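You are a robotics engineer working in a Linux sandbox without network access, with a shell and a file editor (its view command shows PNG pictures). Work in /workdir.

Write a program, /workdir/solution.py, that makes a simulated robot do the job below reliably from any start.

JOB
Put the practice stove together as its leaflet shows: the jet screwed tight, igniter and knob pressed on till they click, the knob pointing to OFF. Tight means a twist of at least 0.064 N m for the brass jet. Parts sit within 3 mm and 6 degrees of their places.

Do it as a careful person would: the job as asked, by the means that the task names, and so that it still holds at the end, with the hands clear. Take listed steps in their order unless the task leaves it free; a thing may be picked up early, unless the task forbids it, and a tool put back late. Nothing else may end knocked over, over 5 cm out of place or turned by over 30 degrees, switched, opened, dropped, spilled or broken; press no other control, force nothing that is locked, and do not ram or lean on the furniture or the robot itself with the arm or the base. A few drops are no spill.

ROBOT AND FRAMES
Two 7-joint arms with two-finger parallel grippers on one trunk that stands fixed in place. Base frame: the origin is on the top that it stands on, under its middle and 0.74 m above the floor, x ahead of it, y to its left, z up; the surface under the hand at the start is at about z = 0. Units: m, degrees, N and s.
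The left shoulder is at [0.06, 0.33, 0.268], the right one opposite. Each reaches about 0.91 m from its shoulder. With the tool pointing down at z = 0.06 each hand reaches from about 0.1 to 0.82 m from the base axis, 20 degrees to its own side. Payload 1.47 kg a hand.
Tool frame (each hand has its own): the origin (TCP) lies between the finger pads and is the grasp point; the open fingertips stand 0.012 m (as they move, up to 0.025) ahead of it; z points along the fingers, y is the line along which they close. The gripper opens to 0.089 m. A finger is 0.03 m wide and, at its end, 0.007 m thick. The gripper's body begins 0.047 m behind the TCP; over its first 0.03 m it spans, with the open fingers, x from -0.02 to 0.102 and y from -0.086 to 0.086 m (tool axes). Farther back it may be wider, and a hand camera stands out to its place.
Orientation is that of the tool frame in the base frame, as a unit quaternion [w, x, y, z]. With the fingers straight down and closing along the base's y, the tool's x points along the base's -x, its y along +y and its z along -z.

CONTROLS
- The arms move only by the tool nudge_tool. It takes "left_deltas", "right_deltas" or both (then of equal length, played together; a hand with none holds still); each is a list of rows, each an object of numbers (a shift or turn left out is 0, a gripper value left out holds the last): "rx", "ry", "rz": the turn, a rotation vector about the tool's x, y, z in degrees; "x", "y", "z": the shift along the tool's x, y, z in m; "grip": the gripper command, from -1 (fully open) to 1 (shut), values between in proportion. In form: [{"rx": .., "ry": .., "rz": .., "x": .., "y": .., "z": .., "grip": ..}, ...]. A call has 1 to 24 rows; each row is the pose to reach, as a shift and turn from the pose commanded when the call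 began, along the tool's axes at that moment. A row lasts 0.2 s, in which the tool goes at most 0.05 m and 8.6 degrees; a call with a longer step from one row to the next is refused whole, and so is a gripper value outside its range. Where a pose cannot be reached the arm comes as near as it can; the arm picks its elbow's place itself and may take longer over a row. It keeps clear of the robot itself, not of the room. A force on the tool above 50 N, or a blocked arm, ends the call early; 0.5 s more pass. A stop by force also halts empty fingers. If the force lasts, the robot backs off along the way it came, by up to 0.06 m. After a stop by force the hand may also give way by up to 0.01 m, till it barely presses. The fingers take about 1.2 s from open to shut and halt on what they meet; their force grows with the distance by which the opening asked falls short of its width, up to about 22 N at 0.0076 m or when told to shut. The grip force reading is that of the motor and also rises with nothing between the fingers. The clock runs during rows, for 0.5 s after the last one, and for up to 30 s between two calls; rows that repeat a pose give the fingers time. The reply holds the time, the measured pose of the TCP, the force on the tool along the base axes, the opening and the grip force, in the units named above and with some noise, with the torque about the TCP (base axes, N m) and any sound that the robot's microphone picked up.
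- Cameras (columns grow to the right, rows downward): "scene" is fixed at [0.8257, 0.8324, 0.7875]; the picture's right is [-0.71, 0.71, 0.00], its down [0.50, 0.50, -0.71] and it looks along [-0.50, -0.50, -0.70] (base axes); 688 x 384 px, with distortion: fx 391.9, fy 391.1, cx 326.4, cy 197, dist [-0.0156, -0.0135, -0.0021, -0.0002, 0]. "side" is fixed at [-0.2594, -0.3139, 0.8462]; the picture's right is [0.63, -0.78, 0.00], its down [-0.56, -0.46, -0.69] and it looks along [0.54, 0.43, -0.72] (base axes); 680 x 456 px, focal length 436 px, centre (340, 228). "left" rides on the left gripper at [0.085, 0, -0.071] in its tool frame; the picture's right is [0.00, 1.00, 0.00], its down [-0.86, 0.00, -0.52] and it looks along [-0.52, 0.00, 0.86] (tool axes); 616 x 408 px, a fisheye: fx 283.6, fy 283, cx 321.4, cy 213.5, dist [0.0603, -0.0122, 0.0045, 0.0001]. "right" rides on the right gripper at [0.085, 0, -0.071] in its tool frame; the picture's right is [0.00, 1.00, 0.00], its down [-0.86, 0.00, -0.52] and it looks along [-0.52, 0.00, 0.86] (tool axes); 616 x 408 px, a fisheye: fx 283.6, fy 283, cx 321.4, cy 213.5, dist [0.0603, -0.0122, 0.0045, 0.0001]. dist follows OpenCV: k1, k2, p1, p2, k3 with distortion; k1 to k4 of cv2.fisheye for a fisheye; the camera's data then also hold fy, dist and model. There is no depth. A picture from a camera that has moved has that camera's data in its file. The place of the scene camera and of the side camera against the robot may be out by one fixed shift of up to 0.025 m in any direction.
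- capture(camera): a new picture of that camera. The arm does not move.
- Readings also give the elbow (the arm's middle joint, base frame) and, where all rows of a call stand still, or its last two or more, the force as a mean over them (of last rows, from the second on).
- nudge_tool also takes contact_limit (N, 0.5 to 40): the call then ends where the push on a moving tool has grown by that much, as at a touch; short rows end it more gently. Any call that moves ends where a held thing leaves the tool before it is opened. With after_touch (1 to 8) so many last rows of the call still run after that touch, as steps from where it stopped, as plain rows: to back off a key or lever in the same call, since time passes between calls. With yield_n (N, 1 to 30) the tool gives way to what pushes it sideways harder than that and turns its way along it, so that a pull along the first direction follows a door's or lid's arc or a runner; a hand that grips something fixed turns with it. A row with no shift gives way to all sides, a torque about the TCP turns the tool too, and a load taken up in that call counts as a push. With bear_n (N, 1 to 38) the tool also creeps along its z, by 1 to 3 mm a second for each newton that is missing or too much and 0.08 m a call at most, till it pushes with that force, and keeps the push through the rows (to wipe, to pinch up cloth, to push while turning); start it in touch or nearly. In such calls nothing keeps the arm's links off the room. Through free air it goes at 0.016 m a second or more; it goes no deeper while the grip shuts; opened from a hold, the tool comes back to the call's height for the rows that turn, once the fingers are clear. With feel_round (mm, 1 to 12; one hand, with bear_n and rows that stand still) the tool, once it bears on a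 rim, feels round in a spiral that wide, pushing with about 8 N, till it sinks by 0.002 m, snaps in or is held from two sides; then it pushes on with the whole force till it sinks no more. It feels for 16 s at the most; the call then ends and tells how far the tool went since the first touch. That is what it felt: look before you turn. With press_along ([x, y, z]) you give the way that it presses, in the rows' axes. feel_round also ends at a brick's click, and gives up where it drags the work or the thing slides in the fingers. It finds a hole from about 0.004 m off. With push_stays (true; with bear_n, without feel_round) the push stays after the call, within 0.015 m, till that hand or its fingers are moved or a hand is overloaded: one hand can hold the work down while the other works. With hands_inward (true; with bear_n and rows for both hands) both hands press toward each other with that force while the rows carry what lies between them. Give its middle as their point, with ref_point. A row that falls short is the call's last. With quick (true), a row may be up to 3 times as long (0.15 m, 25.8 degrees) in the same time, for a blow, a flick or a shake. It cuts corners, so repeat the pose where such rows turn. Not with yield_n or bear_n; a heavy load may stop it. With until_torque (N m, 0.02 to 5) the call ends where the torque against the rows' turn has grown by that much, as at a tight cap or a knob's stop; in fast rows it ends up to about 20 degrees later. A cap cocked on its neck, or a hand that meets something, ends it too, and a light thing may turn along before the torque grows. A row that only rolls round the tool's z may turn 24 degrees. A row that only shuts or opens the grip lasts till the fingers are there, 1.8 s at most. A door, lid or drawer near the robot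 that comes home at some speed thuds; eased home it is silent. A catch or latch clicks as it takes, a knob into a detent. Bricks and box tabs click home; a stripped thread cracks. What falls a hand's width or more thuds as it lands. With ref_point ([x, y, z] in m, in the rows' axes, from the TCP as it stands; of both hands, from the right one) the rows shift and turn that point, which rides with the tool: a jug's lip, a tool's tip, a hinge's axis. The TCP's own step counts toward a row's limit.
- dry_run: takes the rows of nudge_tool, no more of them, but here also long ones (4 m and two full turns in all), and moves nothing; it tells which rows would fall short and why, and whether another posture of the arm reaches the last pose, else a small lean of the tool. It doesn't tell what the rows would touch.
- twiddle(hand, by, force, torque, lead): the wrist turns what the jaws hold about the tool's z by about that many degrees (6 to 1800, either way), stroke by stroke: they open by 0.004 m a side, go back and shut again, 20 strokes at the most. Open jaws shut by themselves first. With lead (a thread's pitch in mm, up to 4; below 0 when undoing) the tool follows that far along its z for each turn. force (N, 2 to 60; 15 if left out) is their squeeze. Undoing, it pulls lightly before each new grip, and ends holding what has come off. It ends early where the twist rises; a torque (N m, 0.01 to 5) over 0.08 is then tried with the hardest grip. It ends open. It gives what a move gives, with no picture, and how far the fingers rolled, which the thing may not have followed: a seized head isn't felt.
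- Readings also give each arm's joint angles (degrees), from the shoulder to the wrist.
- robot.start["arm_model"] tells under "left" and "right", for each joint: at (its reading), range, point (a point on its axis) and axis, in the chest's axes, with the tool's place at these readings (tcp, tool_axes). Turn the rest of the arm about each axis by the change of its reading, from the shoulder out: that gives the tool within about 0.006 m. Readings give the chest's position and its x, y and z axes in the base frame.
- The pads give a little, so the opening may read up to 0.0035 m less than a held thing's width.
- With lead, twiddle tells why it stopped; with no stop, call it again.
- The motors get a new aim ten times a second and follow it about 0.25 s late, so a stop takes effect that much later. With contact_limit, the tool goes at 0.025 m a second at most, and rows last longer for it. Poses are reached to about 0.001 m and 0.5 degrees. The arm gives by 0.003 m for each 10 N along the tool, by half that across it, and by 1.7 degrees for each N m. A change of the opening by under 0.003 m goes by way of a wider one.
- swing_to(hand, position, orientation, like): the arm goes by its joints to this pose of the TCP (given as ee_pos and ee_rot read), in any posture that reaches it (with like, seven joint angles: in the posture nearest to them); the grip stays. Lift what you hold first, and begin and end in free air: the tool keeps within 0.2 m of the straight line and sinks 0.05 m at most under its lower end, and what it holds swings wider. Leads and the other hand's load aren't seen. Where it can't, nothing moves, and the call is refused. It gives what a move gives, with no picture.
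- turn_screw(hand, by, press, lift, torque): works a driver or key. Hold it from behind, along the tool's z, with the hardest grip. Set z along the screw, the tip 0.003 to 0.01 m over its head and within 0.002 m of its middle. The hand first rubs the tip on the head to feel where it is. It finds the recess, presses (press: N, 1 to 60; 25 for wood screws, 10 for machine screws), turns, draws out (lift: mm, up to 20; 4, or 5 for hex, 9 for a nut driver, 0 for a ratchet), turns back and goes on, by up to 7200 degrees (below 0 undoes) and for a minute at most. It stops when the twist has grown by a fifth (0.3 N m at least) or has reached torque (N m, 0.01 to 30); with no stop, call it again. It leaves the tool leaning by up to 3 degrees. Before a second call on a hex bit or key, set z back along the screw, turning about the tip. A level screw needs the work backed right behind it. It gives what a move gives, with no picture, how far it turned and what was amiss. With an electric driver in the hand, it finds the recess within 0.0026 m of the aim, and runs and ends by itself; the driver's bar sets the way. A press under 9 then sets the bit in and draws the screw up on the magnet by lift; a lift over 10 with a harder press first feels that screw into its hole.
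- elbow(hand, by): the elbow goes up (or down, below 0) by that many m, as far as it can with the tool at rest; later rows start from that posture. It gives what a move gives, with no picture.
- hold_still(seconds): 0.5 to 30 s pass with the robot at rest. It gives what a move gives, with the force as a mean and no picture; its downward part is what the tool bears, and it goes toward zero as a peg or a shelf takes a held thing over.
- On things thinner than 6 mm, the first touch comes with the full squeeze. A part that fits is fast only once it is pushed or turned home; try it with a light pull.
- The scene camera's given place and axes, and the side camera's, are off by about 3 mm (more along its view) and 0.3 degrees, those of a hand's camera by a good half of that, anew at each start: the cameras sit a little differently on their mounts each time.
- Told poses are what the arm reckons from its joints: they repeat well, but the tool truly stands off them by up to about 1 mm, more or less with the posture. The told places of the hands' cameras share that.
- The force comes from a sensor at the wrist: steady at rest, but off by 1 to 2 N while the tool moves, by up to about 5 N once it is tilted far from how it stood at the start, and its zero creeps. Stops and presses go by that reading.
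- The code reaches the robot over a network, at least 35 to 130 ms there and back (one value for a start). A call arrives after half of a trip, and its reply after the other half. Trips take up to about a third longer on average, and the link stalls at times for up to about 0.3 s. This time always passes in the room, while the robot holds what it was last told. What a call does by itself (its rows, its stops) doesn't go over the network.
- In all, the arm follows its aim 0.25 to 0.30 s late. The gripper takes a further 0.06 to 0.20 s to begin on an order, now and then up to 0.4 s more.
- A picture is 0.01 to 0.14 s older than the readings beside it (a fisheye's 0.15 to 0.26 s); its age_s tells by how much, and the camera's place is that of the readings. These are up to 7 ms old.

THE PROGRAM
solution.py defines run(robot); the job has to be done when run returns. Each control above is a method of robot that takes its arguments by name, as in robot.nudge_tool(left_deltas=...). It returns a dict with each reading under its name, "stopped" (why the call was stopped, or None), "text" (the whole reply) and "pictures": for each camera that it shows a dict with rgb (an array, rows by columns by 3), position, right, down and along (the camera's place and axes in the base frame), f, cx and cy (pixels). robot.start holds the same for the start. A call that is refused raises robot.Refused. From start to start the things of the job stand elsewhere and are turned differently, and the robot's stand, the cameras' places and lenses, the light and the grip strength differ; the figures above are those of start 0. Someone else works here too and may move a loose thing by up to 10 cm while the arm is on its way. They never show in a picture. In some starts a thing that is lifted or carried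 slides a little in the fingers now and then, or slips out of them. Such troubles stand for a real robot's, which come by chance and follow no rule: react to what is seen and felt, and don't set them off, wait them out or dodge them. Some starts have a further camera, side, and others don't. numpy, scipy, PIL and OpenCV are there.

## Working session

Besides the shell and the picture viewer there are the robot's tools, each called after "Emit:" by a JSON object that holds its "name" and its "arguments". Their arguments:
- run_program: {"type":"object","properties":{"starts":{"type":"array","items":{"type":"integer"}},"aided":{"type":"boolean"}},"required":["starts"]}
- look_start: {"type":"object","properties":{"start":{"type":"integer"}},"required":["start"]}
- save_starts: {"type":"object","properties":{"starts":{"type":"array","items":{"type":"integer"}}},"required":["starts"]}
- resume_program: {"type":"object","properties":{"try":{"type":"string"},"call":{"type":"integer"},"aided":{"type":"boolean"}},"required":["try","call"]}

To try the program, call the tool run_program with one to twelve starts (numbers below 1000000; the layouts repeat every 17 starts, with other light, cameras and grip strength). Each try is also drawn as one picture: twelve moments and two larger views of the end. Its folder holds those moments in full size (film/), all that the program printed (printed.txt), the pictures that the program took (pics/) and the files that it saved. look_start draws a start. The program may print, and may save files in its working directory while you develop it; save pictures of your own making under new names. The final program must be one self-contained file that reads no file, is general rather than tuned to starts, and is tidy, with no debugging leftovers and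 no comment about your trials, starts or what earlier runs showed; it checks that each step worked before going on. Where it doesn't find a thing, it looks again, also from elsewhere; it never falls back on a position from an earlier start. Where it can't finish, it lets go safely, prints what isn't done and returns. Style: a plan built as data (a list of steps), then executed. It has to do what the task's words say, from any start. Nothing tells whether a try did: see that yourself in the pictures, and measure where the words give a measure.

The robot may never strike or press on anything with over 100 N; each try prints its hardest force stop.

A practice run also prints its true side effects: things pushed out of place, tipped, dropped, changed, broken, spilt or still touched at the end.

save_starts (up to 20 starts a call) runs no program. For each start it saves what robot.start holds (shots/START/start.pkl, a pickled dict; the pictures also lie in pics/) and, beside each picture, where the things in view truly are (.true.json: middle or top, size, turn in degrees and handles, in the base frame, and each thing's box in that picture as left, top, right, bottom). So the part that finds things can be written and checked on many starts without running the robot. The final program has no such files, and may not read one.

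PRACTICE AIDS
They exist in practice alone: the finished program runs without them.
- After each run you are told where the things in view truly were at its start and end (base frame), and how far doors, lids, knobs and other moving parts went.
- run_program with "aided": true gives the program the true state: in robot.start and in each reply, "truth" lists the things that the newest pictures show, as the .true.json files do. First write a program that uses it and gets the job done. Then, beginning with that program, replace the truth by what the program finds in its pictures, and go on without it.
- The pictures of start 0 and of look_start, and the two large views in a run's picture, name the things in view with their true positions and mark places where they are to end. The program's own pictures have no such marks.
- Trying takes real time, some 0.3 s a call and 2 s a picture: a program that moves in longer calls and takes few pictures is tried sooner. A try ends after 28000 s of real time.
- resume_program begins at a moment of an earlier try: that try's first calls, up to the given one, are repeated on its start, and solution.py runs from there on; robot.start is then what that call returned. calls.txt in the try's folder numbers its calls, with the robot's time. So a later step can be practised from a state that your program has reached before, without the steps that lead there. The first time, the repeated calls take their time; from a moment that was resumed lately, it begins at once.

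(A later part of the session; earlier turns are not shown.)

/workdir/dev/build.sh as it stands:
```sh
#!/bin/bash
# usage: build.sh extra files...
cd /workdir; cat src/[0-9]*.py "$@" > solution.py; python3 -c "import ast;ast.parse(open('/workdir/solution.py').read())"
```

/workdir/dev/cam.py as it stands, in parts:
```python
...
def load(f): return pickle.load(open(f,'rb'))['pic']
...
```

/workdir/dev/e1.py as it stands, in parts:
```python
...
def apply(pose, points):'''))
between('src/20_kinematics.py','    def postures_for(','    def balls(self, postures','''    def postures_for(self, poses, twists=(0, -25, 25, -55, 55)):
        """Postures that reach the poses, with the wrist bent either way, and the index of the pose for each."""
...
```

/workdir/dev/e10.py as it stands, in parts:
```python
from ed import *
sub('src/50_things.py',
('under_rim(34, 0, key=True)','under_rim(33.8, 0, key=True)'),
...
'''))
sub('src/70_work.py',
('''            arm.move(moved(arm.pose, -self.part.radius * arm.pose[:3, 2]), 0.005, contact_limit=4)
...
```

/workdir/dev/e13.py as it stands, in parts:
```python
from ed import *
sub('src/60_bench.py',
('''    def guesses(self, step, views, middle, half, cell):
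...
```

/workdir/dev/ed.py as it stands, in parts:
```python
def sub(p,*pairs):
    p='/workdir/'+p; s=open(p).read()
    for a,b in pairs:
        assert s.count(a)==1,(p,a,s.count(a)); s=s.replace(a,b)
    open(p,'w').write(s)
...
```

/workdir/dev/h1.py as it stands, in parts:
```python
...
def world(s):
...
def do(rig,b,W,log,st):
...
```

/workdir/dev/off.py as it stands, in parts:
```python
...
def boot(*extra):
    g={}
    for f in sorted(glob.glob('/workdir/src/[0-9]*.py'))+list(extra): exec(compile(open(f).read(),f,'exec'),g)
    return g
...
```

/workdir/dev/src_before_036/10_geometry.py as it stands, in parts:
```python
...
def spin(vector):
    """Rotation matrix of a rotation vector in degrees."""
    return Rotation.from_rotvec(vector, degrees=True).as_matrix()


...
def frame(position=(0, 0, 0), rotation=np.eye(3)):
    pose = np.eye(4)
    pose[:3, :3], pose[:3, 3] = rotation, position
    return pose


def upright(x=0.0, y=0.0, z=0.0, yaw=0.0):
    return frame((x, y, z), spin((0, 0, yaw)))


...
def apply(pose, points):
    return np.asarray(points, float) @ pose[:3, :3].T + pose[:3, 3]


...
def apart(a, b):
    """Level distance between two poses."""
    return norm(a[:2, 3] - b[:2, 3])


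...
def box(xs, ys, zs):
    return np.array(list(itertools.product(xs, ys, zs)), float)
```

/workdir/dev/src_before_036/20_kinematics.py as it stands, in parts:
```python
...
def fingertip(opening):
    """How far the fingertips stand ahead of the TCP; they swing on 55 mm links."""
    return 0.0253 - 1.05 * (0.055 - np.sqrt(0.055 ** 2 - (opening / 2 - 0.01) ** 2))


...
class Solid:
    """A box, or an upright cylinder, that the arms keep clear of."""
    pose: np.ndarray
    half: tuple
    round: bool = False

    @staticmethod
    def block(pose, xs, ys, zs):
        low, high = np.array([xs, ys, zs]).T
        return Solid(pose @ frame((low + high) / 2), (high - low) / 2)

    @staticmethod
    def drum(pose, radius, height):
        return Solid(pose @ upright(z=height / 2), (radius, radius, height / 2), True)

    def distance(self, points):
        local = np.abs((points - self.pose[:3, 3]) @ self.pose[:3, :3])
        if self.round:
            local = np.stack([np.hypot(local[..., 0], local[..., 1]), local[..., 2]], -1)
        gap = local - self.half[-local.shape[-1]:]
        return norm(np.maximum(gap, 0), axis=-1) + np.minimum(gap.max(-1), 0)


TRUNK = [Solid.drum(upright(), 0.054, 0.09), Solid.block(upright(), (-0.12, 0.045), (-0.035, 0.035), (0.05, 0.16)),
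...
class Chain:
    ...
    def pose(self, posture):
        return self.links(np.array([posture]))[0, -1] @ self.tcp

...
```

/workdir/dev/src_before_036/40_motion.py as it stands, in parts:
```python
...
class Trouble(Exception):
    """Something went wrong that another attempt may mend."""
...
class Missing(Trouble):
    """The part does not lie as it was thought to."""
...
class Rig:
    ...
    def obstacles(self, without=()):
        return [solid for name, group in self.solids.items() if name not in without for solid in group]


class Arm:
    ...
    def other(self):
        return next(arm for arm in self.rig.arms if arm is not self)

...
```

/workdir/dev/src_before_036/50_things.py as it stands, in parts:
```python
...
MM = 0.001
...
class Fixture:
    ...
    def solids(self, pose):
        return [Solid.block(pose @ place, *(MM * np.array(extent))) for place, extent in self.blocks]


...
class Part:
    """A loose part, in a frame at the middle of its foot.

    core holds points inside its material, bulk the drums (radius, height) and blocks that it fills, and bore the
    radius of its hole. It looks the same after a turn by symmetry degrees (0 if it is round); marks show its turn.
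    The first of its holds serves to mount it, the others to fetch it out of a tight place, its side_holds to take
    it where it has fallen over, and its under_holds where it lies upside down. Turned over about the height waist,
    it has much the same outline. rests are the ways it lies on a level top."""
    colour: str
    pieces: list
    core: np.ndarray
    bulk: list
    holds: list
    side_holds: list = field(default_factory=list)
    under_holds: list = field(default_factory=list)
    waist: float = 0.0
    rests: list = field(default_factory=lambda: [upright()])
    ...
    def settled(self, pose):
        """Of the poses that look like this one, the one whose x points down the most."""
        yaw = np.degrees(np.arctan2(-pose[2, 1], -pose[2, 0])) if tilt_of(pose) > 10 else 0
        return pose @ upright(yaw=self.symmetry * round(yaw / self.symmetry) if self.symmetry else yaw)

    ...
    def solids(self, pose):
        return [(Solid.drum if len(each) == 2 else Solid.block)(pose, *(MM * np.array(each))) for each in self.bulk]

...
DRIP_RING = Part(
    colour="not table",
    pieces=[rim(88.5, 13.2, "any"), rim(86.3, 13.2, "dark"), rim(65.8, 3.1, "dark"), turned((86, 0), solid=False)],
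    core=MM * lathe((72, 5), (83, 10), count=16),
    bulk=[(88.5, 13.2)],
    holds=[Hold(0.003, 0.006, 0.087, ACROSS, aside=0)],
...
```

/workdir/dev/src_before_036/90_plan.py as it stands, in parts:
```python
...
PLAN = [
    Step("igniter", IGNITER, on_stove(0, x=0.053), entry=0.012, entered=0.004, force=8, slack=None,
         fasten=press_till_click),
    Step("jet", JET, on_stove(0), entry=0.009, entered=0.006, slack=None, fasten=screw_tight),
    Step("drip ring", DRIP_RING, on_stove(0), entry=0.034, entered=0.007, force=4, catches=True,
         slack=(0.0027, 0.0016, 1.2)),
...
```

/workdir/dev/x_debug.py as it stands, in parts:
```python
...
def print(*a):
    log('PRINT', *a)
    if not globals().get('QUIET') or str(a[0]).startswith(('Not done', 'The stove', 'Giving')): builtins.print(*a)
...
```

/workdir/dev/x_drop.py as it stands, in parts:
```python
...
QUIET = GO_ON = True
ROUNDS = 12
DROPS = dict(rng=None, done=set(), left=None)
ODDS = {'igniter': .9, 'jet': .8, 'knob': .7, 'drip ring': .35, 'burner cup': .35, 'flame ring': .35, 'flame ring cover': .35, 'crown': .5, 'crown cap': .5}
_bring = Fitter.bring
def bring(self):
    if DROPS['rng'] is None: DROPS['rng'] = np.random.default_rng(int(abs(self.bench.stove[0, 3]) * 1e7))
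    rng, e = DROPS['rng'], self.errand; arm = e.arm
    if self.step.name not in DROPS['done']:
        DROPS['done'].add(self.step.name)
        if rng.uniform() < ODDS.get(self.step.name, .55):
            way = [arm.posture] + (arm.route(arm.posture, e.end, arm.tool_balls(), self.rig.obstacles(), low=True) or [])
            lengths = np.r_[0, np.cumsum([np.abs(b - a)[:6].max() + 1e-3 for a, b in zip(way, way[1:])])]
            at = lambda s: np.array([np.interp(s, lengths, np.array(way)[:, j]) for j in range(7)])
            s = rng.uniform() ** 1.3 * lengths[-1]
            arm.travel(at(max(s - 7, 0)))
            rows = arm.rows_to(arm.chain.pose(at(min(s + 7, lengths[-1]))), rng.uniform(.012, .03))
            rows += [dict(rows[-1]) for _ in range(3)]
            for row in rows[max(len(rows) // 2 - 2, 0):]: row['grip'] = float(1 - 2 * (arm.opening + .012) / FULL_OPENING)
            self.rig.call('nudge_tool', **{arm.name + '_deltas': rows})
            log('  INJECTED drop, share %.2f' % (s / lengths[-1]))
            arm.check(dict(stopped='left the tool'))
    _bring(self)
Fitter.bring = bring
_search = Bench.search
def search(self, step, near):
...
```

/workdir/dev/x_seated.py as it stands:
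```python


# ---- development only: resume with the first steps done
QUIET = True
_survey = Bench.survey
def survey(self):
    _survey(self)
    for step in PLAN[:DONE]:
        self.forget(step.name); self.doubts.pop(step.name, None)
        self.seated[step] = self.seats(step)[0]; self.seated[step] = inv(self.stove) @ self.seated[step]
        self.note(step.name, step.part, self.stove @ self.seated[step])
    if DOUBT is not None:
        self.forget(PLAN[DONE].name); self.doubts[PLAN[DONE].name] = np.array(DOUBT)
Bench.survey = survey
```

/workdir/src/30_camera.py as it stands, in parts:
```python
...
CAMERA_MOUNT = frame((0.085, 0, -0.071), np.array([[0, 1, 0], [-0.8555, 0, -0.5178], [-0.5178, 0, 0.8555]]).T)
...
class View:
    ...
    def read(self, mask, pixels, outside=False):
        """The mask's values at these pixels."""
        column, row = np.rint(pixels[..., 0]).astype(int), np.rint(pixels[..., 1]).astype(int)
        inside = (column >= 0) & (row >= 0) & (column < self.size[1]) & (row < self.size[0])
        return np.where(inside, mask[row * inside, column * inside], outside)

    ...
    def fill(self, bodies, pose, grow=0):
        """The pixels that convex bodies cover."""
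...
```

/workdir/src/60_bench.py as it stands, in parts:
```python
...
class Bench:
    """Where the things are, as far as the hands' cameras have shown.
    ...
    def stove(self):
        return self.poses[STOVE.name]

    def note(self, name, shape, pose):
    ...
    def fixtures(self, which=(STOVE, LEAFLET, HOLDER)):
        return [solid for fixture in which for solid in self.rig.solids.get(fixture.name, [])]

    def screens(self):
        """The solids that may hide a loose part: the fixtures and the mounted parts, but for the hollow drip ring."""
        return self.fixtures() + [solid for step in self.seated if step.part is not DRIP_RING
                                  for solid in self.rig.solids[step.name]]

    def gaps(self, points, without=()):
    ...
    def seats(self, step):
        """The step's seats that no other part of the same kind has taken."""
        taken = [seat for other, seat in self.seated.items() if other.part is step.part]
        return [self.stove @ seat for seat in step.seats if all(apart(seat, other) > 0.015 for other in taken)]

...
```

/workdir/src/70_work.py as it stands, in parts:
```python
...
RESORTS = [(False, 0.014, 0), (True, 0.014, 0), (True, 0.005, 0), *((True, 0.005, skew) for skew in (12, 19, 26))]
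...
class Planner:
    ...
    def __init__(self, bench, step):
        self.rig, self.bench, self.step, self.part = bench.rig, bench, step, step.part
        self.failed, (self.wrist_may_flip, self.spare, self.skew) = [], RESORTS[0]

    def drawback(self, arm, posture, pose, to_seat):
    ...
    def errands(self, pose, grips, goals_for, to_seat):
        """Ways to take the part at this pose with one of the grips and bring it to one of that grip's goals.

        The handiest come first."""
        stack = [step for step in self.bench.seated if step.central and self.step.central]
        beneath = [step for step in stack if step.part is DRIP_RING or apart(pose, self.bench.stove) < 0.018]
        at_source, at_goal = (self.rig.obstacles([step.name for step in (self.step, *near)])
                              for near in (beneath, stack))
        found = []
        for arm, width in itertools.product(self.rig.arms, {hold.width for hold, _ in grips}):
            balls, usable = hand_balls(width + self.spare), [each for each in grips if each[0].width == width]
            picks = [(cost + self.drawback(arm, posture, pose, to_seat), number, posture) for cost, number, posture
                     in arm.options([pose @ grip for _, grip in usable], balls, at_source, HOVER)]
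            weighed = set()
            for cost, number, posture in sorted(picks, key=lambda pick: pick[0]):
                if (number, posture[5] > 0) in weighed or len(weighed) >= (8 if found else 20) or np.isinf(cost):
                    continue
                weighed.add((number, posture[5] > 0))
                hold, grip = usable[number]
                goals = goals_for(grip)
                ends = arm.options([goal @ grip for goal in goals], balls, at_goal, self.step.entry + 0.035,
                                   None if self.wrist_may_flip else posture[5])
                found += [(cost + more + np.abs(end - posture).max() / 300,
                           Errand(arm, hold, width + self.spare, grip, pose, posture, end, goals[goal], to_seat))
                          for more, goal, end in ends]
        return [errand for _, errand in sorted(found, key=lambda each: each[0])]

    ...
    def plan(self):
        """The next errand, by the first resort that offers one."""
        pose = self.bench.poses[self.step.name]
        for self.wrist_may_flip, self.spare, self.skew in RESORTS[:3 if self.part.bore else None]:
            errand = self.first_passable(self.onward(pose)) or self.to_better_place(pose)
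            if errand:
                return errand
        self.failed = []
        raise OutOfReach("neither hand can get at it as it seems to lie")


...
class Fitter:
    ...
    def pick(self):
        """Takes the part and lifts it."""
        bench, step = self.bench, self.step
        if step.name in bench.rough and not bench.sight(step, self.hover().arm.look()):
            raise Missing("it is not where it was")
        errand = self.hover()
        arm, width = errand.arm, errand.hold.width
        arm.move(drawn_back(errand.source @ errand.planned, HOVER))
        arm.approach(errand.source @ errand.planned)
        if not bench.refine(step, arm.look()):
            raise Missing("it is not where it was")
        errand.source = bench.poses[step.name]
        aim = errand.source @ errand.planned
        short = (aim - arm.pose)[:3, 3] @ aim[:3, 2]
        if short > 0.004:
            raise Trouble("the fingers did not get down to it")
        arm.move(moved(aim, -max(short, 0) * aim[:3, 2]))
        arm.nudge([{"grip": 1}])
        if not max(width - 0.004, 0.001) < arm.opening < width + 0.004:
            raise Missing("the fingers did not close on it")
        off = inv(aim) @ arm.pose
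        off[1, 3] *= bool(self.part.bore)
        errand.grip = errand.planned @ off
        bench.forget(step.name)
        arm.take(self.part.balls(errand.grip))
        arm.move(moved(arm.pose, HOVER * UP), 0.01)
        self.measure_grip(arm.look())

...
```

```bash
cd /workdir/dev; cp -r ../src src_before_039; python3 - <<'EOF'
from ed import *
sub('src/20_kinematics.py',
('''    """A box, or an upright cylinder, that the arms keep clear of."""
    pose: np.ndarray
    half: tuple
    round: bool = False
''','''    """A box, or an upright cylinder that may have a bore, that the arms keep clear of."""
    pose: np.ndarray
    half: tuple
    round: bool = False
    bore: float = 0.0
'''),
('''    def drum(pose, radius, height):
        return Solid(pose @ upright(z=height / 2), (radius, radius, height / 2), True)
''','''    def drum(pose, radius, height, bore=0.0):
        return Solid(pose @ upright(z=height / 2), (radius, radius, height / 2), True, bore)
'''),
('''        gap = local - self.half[-local.shape[-1]:]
''','''        gap = local - self.half[-local.shape[-1]:]
        if self.bore:
            gap[..., 0] = np.maximum(gap[..., 0], self.bore - local[..., 0])
'''))
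sub('src/50_things.py',
('''    core holds points inside its material, bulk the drums (radius, height) and blocks that it fills, and bore the
    radius of its hole.''','''    core holds points inside its material, bulk the drums and blocks that it fills, and bore the
    radius of its hole.'''),
('''        return [(Solid.drum if len(each) == 2 else Solid.block)(pose, *(MM * np.array(each))) for each in self.bulk]''',
'''        return [(Solid.block if np.ndim(each) == 2 else Solid.drum)(pose, *(MM * np.array(each))) for each in self.bulk]'''),
('''    bulk=[(88.5, 13.2)],''','''    bulk=[(88.5, 6.5, 66), (88.5, 13.2, 79)],'''))
sub('src/60_bench.py',
('''        """The solids that may hide a loose part: the fixtures and the mounted parts, but for the hollow drip ring."""
        return self.fixtures() + [solid for step in self.seated if step.part is not DRIP_RING
                                  for solid in self.rig.solids[step.name]]
''','''        """The solids that may hide a loose part: those of the fixtures and the mounted parts, unless hollow."""
        return self.fixtures() + [solid for step in self.seated for solid in self.rig.solids[step.name]
                                  if not solid.bore]
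'''))
sub('src/70_work.py',
('''        stack = [step for step in self.bench.seated if step.central and self.step.central]
        beneath = [step for step in stack if step.part is DRIP_RING or apart(pose, self.bench.stove) < 0.018]
        at_source, at_goal = (self.rig.obstacles([step.name for step in (self.step, *near)])
                              for near in (beneath, stack))
        found = []
''','''        stack = [step.name for step in self.bench.seated if step.central and self.step.central]
        at_goal = self.rig.obstacles([self.step.name, *stack])
        at_source = at_goal if apart(pose, self.bench.stove) < 0.018 else self.rig.obstacles([self.step.name])
        grips, found = [each for each in grips if not self.barred(pose @ each[1])], []
'''),
('''        self.failed, (self.wrist_may_flip, self.spare, self.skew) = [], RESORTS[0]
''','''        self.failed, self.blocked = [], []
        self.wrist_may_flip, self.spare, self.skew = RESORTS[0]

    def barred(self, tool):
        """Whether the fingers have twice met something on their way to about this pose."""
        return sum(norm((tool - other)[:3, 3]) < 0.008 and norm((tool - other)[:3, 2]) < 0.1
                   and abs(tool[:3, 1] @ other[:3, 1]) > 0.95 for other in self.blocked) > 1
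'''),
('''        self.failed = []
        raise OutOfReach''','''        self.failed, self.blocked = [], []
        raise OutOfReach'''),
('''        if short > 0.004:
''','''        if short > 0.004:
            self.planner.blocked.append(aim)
'''))
EOF
python3 - <<'EOF'
import re
p='/workdir/src/50_things.py'; s=open(p).read()
i=s.index('    core holds points inside'); j=s.index('    colour: str')
import textwrap
t=' '.join(s[i:j].split()); s=s[:i]+textwrap.fill(t,120,initial_indent='    ',subsequent_indent='    ')+'\n'+s[j:]
open(p,'w').write(s); print(s[i-80:j+20])
EOF
cat h7.py | head -50
```

```text
=False)
class Part:
    """A loose part, in a frame at the middle of its foot.

    core holds points inside its material, bulk the drums and blocks that it fills, and bore the radius of its hole. It
    looks the same after a turn by symmetry degrees (0 if it is round); marks show its turn. The first of its holds
    serves to mount it, the others to fetch it out of a tight place, its side_holds to take it where it has fallen over,
    and its under_holds where it lies upside down. Turned over about the height waist, it has much the same outline.
    rests are the ways it lies on a level top."""
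    colour: str
    
# random moves of 6-10 cm: can the part be fetched?  h7.py seed count  (cases are reproducible)
from h1 import *
def case(seed,k):
    rng=np.random.default_rng([seed,k])
    while True:
        s=int(rng.integers(17)); rig,b,W,log=world(s); n=int(rng.choice([0,1,2,3,4,5,6,7,12])); st=PLAN[n]
        if st.name not in b.poses: continue
        for e in PLAN[:n]: P=b.seats(e)[0]; b.note(e.name,e.part,P); b.seated[e]=inv(b.stove)@P
        P=b.forget(st.name); r=st.part.corners[:,0].max()
        for _ in range(100):
            a=rng.uniform(0,6.28); d=rng.uniform(.06,.1); Q=upright(P[0,3]+d*np.cos(a),P[1,3]+d*np.sin(a),0,rng.uniform(0,360))
            p=Q[:3,3]+.003*UP
            if min(so.distance(p) for so in rig.obstacles()+TRUNK[:1])>r+.02 and min(norm(p[:2]-x.chain.shoulder[:2]) for x in rig.arms)>.085+r:
                b.note(st.name,st.part,Q); return s,rig,b,log,st,Q
def run_case(seed,k):
    s,rig,b,log,st,Q=case(seed,k); t0=time.time()
    try: o=do(rig,b,None,log,st)
    except Trouble as e: o=f'** {e}'
    near=min((min(so.distance(Q[:3,3]+.003*UP) for so in v),n) for n,v in rig.solids.items() if n!=st.name)
    print(f'{seed}:{k}',s,st.name,Q[:2,3]*1000,'near %s %.0f'%(near[1],near[0]*1000),'base %.0f'%(1000*min(norm(Q[:2,3]-x.chain.shoulder[:2]) for x in rig.arms)),o,'%.0fs'%(time.time()-t0),flush=True)
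if __name__=='__main__':
    if ':' in sys.argv[1]:
        for a in sys.argv[1:]: run_case(*map(int,a.split(':')))
    else:
        for k in range(int(sys.argv[2])): run_case(int(sys.argv[1]),k)
```

```bash
cd /workdir/dev; cat > h10.py <<'EOF'
# crown / cap lying on the drip ring against the stack: is there a plan?
from h1 import *
def lying(b,part,bearing,r,tilt,z):
    R=upright(*b.stove[:2,3],0,bearing)@frame((r,0,z),spin((0,tilt,0)))@frame(-part.middle)
    return part.settled(R)
for s in map(int,sys.argv[1:]):
  for n,r,tilt,z in ((6,.068,45,.096),(6,.066,21,.088),(6,.068,90,.095),(7,.068,-25,.085),(7,.06,60,.092)):
    for bearing in (-90,90,180):
        rig,b,W,log=world(s); st=PLAN[n]
        for e in PLAN[:n]: P=b.seats(e)[0]; b.note(e.name,e.part,P); b.seated[e]=inv(b.stove)@P
        b.note(st.name,st.part,lying(b,st.part,bearing,r,tilt,z)); t0=time.time()
        try: o=do(rig,b,None,log,st)
        except Trouble as e: o=f'** {e}'
        print(s,st.name,tilt,bearing,o,'%.0fs'%(time.time()-t0),flush=True)
EOF
(OMP_NUM_THREADS=1 timeout 550 python3 h10.py 16 > /tmp/a.txt 2>&1 &) ; OMP_NUM_THREADS=1 timeout 500 python3 h1.py 0 4 13; cat /tmp/a.txt
```

```text
0 29s l5/6 |lF[lean 0 from [165. 201.]]33/13 l0/6 |l12/8 |l[lean 15 from [240. 419.]]12/1 l0/4 |l0/6 |l0/6 |l0/4 |l1/7 |l6/7 |r6/9 |l1/4 |l5/4 |lF[lean 0 from [115. 215.]]14/7 r1/3 
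4 24s lF[lean 15 from [164. 271.]]10/5 l5/4 |l[lean 30 from [139. 414.]]10/3 l5/7 |l0/6 |l0/4 |l0/8 |l1/4 |rF9/8 |r1/6 |r0/6 |r0/4 |r5/6 |l5/8 |l[lean 0 from [  57. -126.]]7/1 l1/7 
13 22s l[lean 30 from [148. 392.]]10/3 l5/8 |l[lean 15 from [233. 410.]]11/3 l5/6 |l5/5 |l0/4 |l0/6 |r1/5 |l0/4 |l12/8 |r0/6 |r0/4 |r5/6 |l0/6 |rF1/11 
16 crown 45 -90 l1/5  2s
16 crown 45 90 r0/6  2s
16 crown 45 180 r5/4  2s
16 crown 21 -90 l0/3  1s
16 crown 21 90 r0/3  1s
16 crown 21 180 l5/2  1s
16 crown 90 -90 r[lean 90 from [320. -28.]]17/9 l0/2  5s
16 crown 90 90 r[lean 90 from [320.  87.]]22/12 l0/2  3s
16 crown 90 180 r[lean 90 from [263.  30.]]22/12 l0/2  4s
16 crown cap -25 -90 r0/2  1s
16 crown cap -25 90 l0/2  1s
16 crown cap -25 180 l0/2  1s
16 crown cap 60 -90 l[lean 30 from [320. -25.]]17/3 r0/4  3s
16 crown cap 60 90 l[lean 15 from [320.  84.]]17/4 r0/6  4s
16 crown cap 60 180 l[lean 30 from [266.  30.]]17/5 r0/4  4s
```

```bash
cd /workdir; sed -n 343,372p runs/038_start101/calls.txt | tr '\n' ';'; cat > dev/x_only.py <<'EOF'

DONE, DOUBT, ONLY, ROUNDS = 6, (.33, -.03, .11), ("crown",), 14
EOF
dev/build.sh dev/x_debug.py dev/x_seated.py dev/x_only.py
```

```text
343 598.5 s capture;344 599.9 s swing_to;345 601.0 s swing_to;346 602.8 s swing_to;347 604.0 s swing_to;348 605.5 s nudge_tool;349 606.6 s nudge_tool;350 609.0 s swing_to;351 610.6 s swing_to;352 613.0 s swing_to;353 615.4 s swing_to;354 616.4 s hold_still;355 616.5 s capture;356 619.8 s swing_to;357 620.9 s hold_still;358 620.9 s capture;359 625.8 s swing_to;360 626.8 s hold_still;361 626.9 s capture;362 637.0 s swing_to;363 639.6 s swing_to;364 642.6 s swing_to;365 644.8 s swing_to;366 647.1 s swing_to;367 648.0 s nudge_tool;368 651.0 s nudge_tool;369 652.3 s nudge_tool;370 653.4 s hold_still;371 653.4 s capture;372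 654.8 s nudge_tool;
```

Emit:
{"name": "resume_program", "arguments": {"try": "038_start101", "call": 361, "aided": true}}

```text
start 101: the program ran to its end; ended at 1008 s after 238 calls; force stops 0; side effects: none; picture: runs/039_start101/film.png
truly, at the start (base frame, m): drip ring middle [0.463, 0.41, 0.007], turned 79.0 degrees; burner cup middle [0.241, 0.251, 0.018], turned 18.0 degrees; brass flame ring middle [0.207, 0.438, 0.009], turned 59.0 degrees; flame ring cover middle [0.309, -0.41, 0.006], turned 88.0 degrees; brass crown middle [0.225, -0.272, 0.011], turned -163.0 degrees; crown cap middle [0.079, -0.14, 0.007], turned -147.0 degrees; pan prong middle [0.515, -0.258, 0.044], turned 171.0 degrees; pan prong middle [0.507, -0.308, 0.044], turned 171.0 degrees; pan prong middle [0.5, -0.357, 0.044], turned 171.0 degrees; pan prong middle [0.492, -0.406, 0.044], turned 171.0 degrees; brass jet middle [0.166, -0.103, 0.008], turned 15.0 degrees; spark igniter middle [0.105, 0.014, 0.017], turned -71.0 degrees; stove knob middle [0.302, -0.287, 0.014], turned -171.0 degrees; stove leaflet middle [0.625, 0.002, 0.133], turned -88.0 degrees; practice stove middle [0.32, -0.026, 0.047], turned -90.0 degrees; prong holder middle [0.497, -0.331, 0.018], turned -99.0 degrees
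truly, at the end (base frame, m): drip ring middle [0.32, 0.031, 0.077], turned 19.0 degrees; burner cup middle [0.328, 0.03, 0.088], turned -90.0 degrees; brass flame ring middle [0.32, 0.03, 0.097], turned -61.0 degrees; flame ring cover middle [0.32, 0.031, 0.106], turned 149.0 degrees; brass crown middle [0.32, 0.029, 0.11], turned 106.0 degrees; crown cap middle [0.319, 0.029, 0.122], turned -57.0 degrees; pan prong middle [0.515, -0.258, 0.044], turned 171.0 degrees; pan prong middle [0.507, -0.308, 0.044], turned 171.0 degrees; pan prong middle [0.5, -0.357, 0.044], turned 171.0 degrees; pan prong middle [0.492, -0.406, 0.044], turned 171.0 degrees; brass jet middle [0.32, 0.03, 0.078], turned 60.0 degrees; spark igniter middle [0.373, 0.03, 0.087], turned -36.0 degrees; stove knob middle [0.302, -0.287, 0.014], turned -171.0 degrees; prong holder middle [0.497, -0.331, 0.018], turned -99.0 degrees
Not done: pan prong 1, pan prong 2, pan prong 3, pan prong 4, knob
```

```bash
cd /workdir; cut -c1-230 runs/039_start101/log.txt | sed -n '/===== crown/,$p' | head -60
```

```text
[63 713s] ===== crown real 816
[75 746s]   guesses 017 0.07 ['0.99t', '0.98t', '0.98t', '0.98t', '0.56f'] | truth-est [0.6 0.5 1.2] tilt 85 vs 74.6
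[75 746s]   way up: 86 key 0.29 -> 86 key 0.29; other 0.18
[75 746s]  RECOGNISE 017_crown_close_in 3 [330. -30. 110.] 0.70 True 0.45/333 max 0.84 | truth-est [-0.6 -0.3 -0.1] tilt 85 vs 85.5
[75 746s]  plan right spot [ 232.8 -141.4   70. ] from [324.  -17.8  92.3] q [ 49.  -8.   0. 135.  -4.  55. 133.] [ -68.   32.   55.  151.   38.   80. -155.] lean 90 w 40 reach 0 tool tilt 4 goal tilt 0
[81 761s]  refine 020_crown_pick True 0.64/287 | truth-est [-0.3 -0.5 -0.1] tilt 85 vs 85.5
[86 766s]  grip 021_crown_pick 0.78/201 max 0.80 open 38.4 moved [ 0.7 -0.4 -0.6] [-0.  -0.2  0.1] | truth-est [-0.6 -0.4  0.1] tilt 86 vs 85.7
[98 782s]  grip 022_crown_bring 0.26/204 max 0.42 open 38.4 moved [0. 0. 0.] [-0. -0.  0.] | truth-est [-0.6  1.8  8. ] tilt 0 vs 0.5
[118 813s]   guesses 023 0.07 ['0.95t', '0.94t', '0.94t', '0.93t', '0.93t'] | truth-est [ 8.5 -6.5 -7.6] tilt 0 vs 110.5
[118 813s]   way up: 1 key 0.40 -> 1 key 0.40; other 0.19
[118 813s]  RECOGNISE 023_crown_close_in 3 [ 232.8 -141.4   81. ] 0.75 True 0.32/518 max 0.85 | truth-est [-0.2 -0.8  0.9] tilt 0 vs 0.6
[118 813s]  plan left seat from [ 232.3 -139.2   69.1] q [  70.    9.    0.  116.   -1.   55. -111.] [  49.  -11.    0.  136.    0.   55. -101.] lean 0 w 40 reach 0 tool tilt 1 goal tilt 0
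[128 837s]  refine 026_crown_pick True 0.81/274 | truth-est [-1.6 -0.8  0.9] tilt 0 vs 0.6
[133 842s]  grip 027_crown_pick 0.90/195 max 0.90 open 38.9 moved [ 0.8  0.3 -0.3] [ 0.2  0.4 -0. ] | truth-est [-1.6 -0.4  0.6] tilt 0 vs 0.1
[138 848s]  grip 028_crown_bring 0.84/178 max 0.89 open 38.9 moved [ 0.8 -0.7 -0.1] [ 0.1  0.8 -0. ] | truth-est [-1.2 -0.7  0.3] tilt 1 vs 1.3
[138 848s]  stove 0.99/127 [321.   30.4] -0.08
[142 855s]     nudge_tool {'contact_limit': 3} stopped in row 9 (left hand): the force on the tool changed by as much as was asked; the c []
[142 855s]  insert True [-0.9 -0.1 -0.3]
[151 865s]  stove 0.97/304 [320.9  30.4] -0.11
[151 865s]   way up: 0 key 0.40 -> 0 key 0.40; other 0.01
[151 865s]  SITS True 0.87/423 key 0.40 [-0.7  0.1 -0.3] tilt 0.4 yaw 0.0 | truth-est [-1.9 -0.4  0. ] tilt 0 vs 0.0
[151 865s] ===== crown cap real 1047
[151 865s]  plan left spot [ 120. -140.    0.] from [  81. -140.    0.] q [ 86.   9.   0. 133.   9.  31. -41.] [ 83.  11.   0. 134.  -7.  28.  29.] lean 8 w 43 reach 0 tool tilt 8 goal tilt 0
[156 881s]  refine 031_crown-cap_pick True 1.00/81 | truth-est [-1.3 -0.5  0.5] tilt 0 vs 0.0
[156 881s]  plan left spot [ 120. -140.    0.] from [  80.3 -139.5    0. ] q [ 86.   9.   0. 134.   9.  31. -41.] [ 83.  11.   0. 134.  -7.  28.  29.] lean 8 w 43 reach 0 tool tilt 8 goal tilt 0
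[162 898s]  refine 032_crown-cap_pick True 0.95/111 | truth-est [-1.3 -0.5  0.5] tilt 0 vs 0.0
[167 904s]  grip 033_crown-cap_pick 1.00/79 max 1.00 open 42.8 moved [-0.1 -0.4 -0.1] [ 0.1 -0.6  0. ] | truth-est [-0.7 -0.6 -0.3] tilt 0 vs 0.6
[171 910s]  grip 034_crown-cap_bring 1.00/80 max 1.00 open 42.8 moved [-0.1 -0.2  1.1] [-0.   0.4  0. ] | truth-est [-0.2 -1.4  1.5] tilt 0 vs 0.1
[175 916s]     nudge_tool {'contact_limit': 3} stopped in row 8 (left hand): the force on the tool changed by as much as was asked; the c []
[199 949s]   guesses 035 0.07 ['1.00f', '0.99f', '0.98t'] | truth-est [-0.7 -0.3  0.5] tilt 0 vs 0.0
[199 949s]   way up: 0 key 0.40 -> 0 key 0.40; other 0.17
[199 949s]  RECOGNISE 035_crown-cap_close_in 3 [ 120.  -140.     6.5] 1.05 True 0.99/233 max 0.99 | truth-est [-0.3  0.1  0.5] tilt 0 vs 0.0
[199 949s]  plan left seat from [ 120.3 -141.1    0. ] q [ 83.  13.   0. 126.  -0.  41. -97.] [  49.  -11.    0.  136.    0.   55. -101.] lean 0 w 43 reach 0 tool tilt 0 goal tilt 0
[214 978s]  refine 038_crown-cap_pick True 1.00/111 | truth-est [-1.2 -0.   0.5] tilt 0 vs 0.0
[219 983s]  grip 039_crown-cap_pick 0.66/77 max 0.68 open 42.8 moved [-0.4  0.3 -0.7] [-0. -4.  0.] | truth-est [-1.3 -0.6 -0.9] tilt 0 vs 4.0
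[224 989s]  grip 040_crown-cap_bring 0.91/65 max 0.92 open 42.8 moved [-0.1 -0.2  1.6] [0.1 2.6 0. ] | truth-est [-2.2 -0.8  1.2] tilt 0 vs 1.2
[224 989s]  stove 0.98/129 [321.1  30.6] -0.07
[228 995s]     nudge_tool {'contact_limit': 3} stopped in row 8 (left hand): the force on the tool changed by as much as was asked; the c []
[228 995s]  insert True [ 0.2 -0.9 -0.9]
[236 1004s]  stove 0.97/299 [321.1  30.5] -0.09
[236 1004s]   way up: 1 key 0.40 -> 1 key 0.40; other 0.01
[236 1004s]  SITS True 0.52/163 key 0.40 [-1.  -0.1  0.2] tilt 0.7 yaw 0.0 | truth-est [-2.1 -1.5  0.5] tilt 0 vs 0.0
[236 1004s] ===== pan prong 1 real 1237
[236 1004s] ===== pan prong 2 real 1237
[236 1004s] ===== pan prong 3 real 1237
[236 1004s] ===== pan prong 4 real 1237
[236 1004s] ===== knob real 1237
[238 1008s] PRINT Not done: pan prong 1, pan prong 2, pan prong 3, pan prong 4, knob
[238 1008s] end, real 1241 cpu 78 MB 359
```

```bash
cd /workdir/dev; cat ../runs/038_start101/pics/412_left.json; cat > w7.py <<'EOF'
from off import *
g=boot(); globals().update(g); np.set_printoptions(precision=1,suppress=True,linewidth=200)
for n in (412,422,435,445,459,469,491):
    d=json.load(open(glob.glob(f'/workdir/runs/038_start101/pics/{n:03d}_*.json')[0]))
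    C=frame(d['position'],np.array([d['right'],d['down'],d['along']]).T); T=C@inv(CAMERA_MOUNT)
    tip=apply(T,(0,0,fingertip(.054)))
    print(n,'tip',tip*1000,'z',T[:3,2].round(2),'x',T[:3,0].round(2), 'corners',[('%.0f/%.0f'%(norm(p[:2]-(.32,.03))*1000,p[2]*1000)) for p in apply(T,box((-.015,.015),(-.034,-.027,.027,.034),(fingertip(.054),)))])
EOF
python3 w7.py
```

```text
{"position": [0.3319, -0.0712, 0.2189], "right": [0.9892, 0.1465, 0.002], "down": [0.1342, -0.9004, -0.4138], "along": [-0.0589, 0.4096, -0.9103], "f": 283.6, "cx": 321.4, "cy": 213.5, "fy": 283.0, "dist": [0.0603, -0.0122, 0.0045, 0.0001], "model": "fisheye", "age_s": 0.201}412 tip [327.9 -42.3  96. ] z [-0.1  0.8 -0.6] x [-0.1  0.6  0.8] corners ['89/84', '86/84', '85/84', '87/84', '74/108', '71/108', '69/108', '71/108']
422 tip [329.5 -43.   95.3] z [-0.1  0.8 -0.6] x [-0.1  0.6  0.8] corners ['89/83', '87/83', '86/83', '88/83', '74/107', '71/108', '70/108', '73/108']
435 tip [329.2 -43.1  96.5] z [-0.1  0.8 -0.6] x [-0.1  0.6  0.8] corners ['89/84', '87/84', '86/84', '88/84', '74/109', '71/109', '70/109', '73/109']
445 tip [328.6 -40.9  97.3] z [-0.1  0.8 -0.6] x [-0.1  0.6  0.8] corners ['87/85', '85/85', '84/85', '86/85', '72/110', '69/110', '68/110', '71/110']
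459 tip [328.1 -41.3  97.3] z [-0.1  0.8 -0.6] x [-0.1  0.6  0.8] corners ['88/85', '85/85', '84/85', '86/85', '73/110', '70/110', '68/110', '71/110']
469 tip [328.4 -40.3  97.3] z [-0.1  0.8 -0.6] x [-0.1  0.6  0.8] corners ['87/85', '84/85', '83/85', '85/85', '72/110', '69/110', '67/110', '70/110']
491 tip [327.8 -39.3  85.7] z [ 0.  -0.1 -1. ] x [ 0.1 -1.   0.1] corners ['63/85', '60/85', '62/85', '66/85', '90/87', '88/87', '90/87', '92/87']
```

```bash
cd /workdir/dev; python3 - <<'EOF'
from ed import *
sub('src/70_work.py',('raise Trouble("the fingers did not get down to it")','raise Missing("the fingers did not get down to it")'))
s=open('x_drop.py').read()
s=s[:s.index('_search = Bench.search')]
s=s.replace("ODDS = {'igniter': .9, 'jet': .8, 'knob': .7, 'drip ring': .35, 'burner cup': .35, 'flame ring': .35, 'flame ring cover': .35, 'crown': .5, 'crown cap': .5}",
 "ODDS = {'igniter': .3, 'jet': .3, 'knob': .6, 'drip ring': .2, 'burner cup': .3, 'flame ring': .4, 'flame ring cover': .5, 'crown': .8, 'crown cap': .8}")
s=s.replace("ODDS.get(self.step.name, .55)","ODDS.get(self.step.name, .3)")
s=s.replace("s = rng.uniform() ** 1.3 * lengths[-1]","s = max(lengths[-1] - rng.uniform(0, 32), 0) + 1e-3")
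s=s.replace("if self.step.name not in DROPS['done']:","if self.step.name not in DROPS['done'] and e.to_seat:")
s=s.replace("ROUNDS = 12","ROUNDS = 16")
open('x_drop3.py','w').write(s); print(s)
EOF
cd ..; dev/build.sh dev/x_debug.py dev/x_drop3.py
```

```text
# ---- development only: lets parts fall on purpose, to practise the recovery
QUIET = GO_ON = True
ROUNDS = 16
DROPS = dict(rng=None, done=set(), left=None)
ODDS = {'igniter': .3, 'jet': .3, 'knob': .6, 'drip ring': .2, 'burner cup': .3, 'flame ring': .4, 'flame ring cover': .5, 'crown': .8, 'crown cap': .8}
_bring = Fitter.bring
def bring(self):
    if DROPS['rng'] is None: DROPS['rng'] = np.random.default_rng(int(abs(self.bench.stove[0, 3]) * 1e7))
    rng, e = DROPS['rng'], self.errand; arm = e.arm
    if self.step.name not in DROPS['done'] and e.to_seat:
        DROPS['done'].add(self.step.name)
        if rng.uniform() < ODDS.get(self.step.name, .3):
            way = [arm.posture] + (arm.route(arm.posture, e.end, arm.tool_balls(), self.rig.obstacles(), low=True) or [])
            lengths = np.r_[0, np.cumsum([np.abs(b - a)[:6].max() + 1e-3 for a, b in zip(way, way[1:])])]
            at = lambda s: np.array([np.interp(s, lengths, np.array(way)[:, j]) for j in range(7)])
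            s = max(lengths[-1] - rng.uniform(0, 32), 0) + 1e-3
            arm.travel(at(max(s - 7, 0)))
            rows = arm.rows_to(arm.chain.pose(at(min(s + 7, lengths[-1]))), rng.uniform(.012, .03))
            rows += [dict(rows[-1]) for _ in range(3)]
            for row in rows[max(len(rows) // 2 - 2, 0):]: row['grip'] = float(1 - 2 * (arm.opening + .012) / FULL_OPENING)
            self.rig.call('nudge_tool', **{arm.name + '_deltas': rows})
            log('  INJECTED drop, share %.2f' % (s / lengths[-1]))
            arm.check(dict(stopped='left the tool'))
    _bring(self)
Fitter.bring = bring
```

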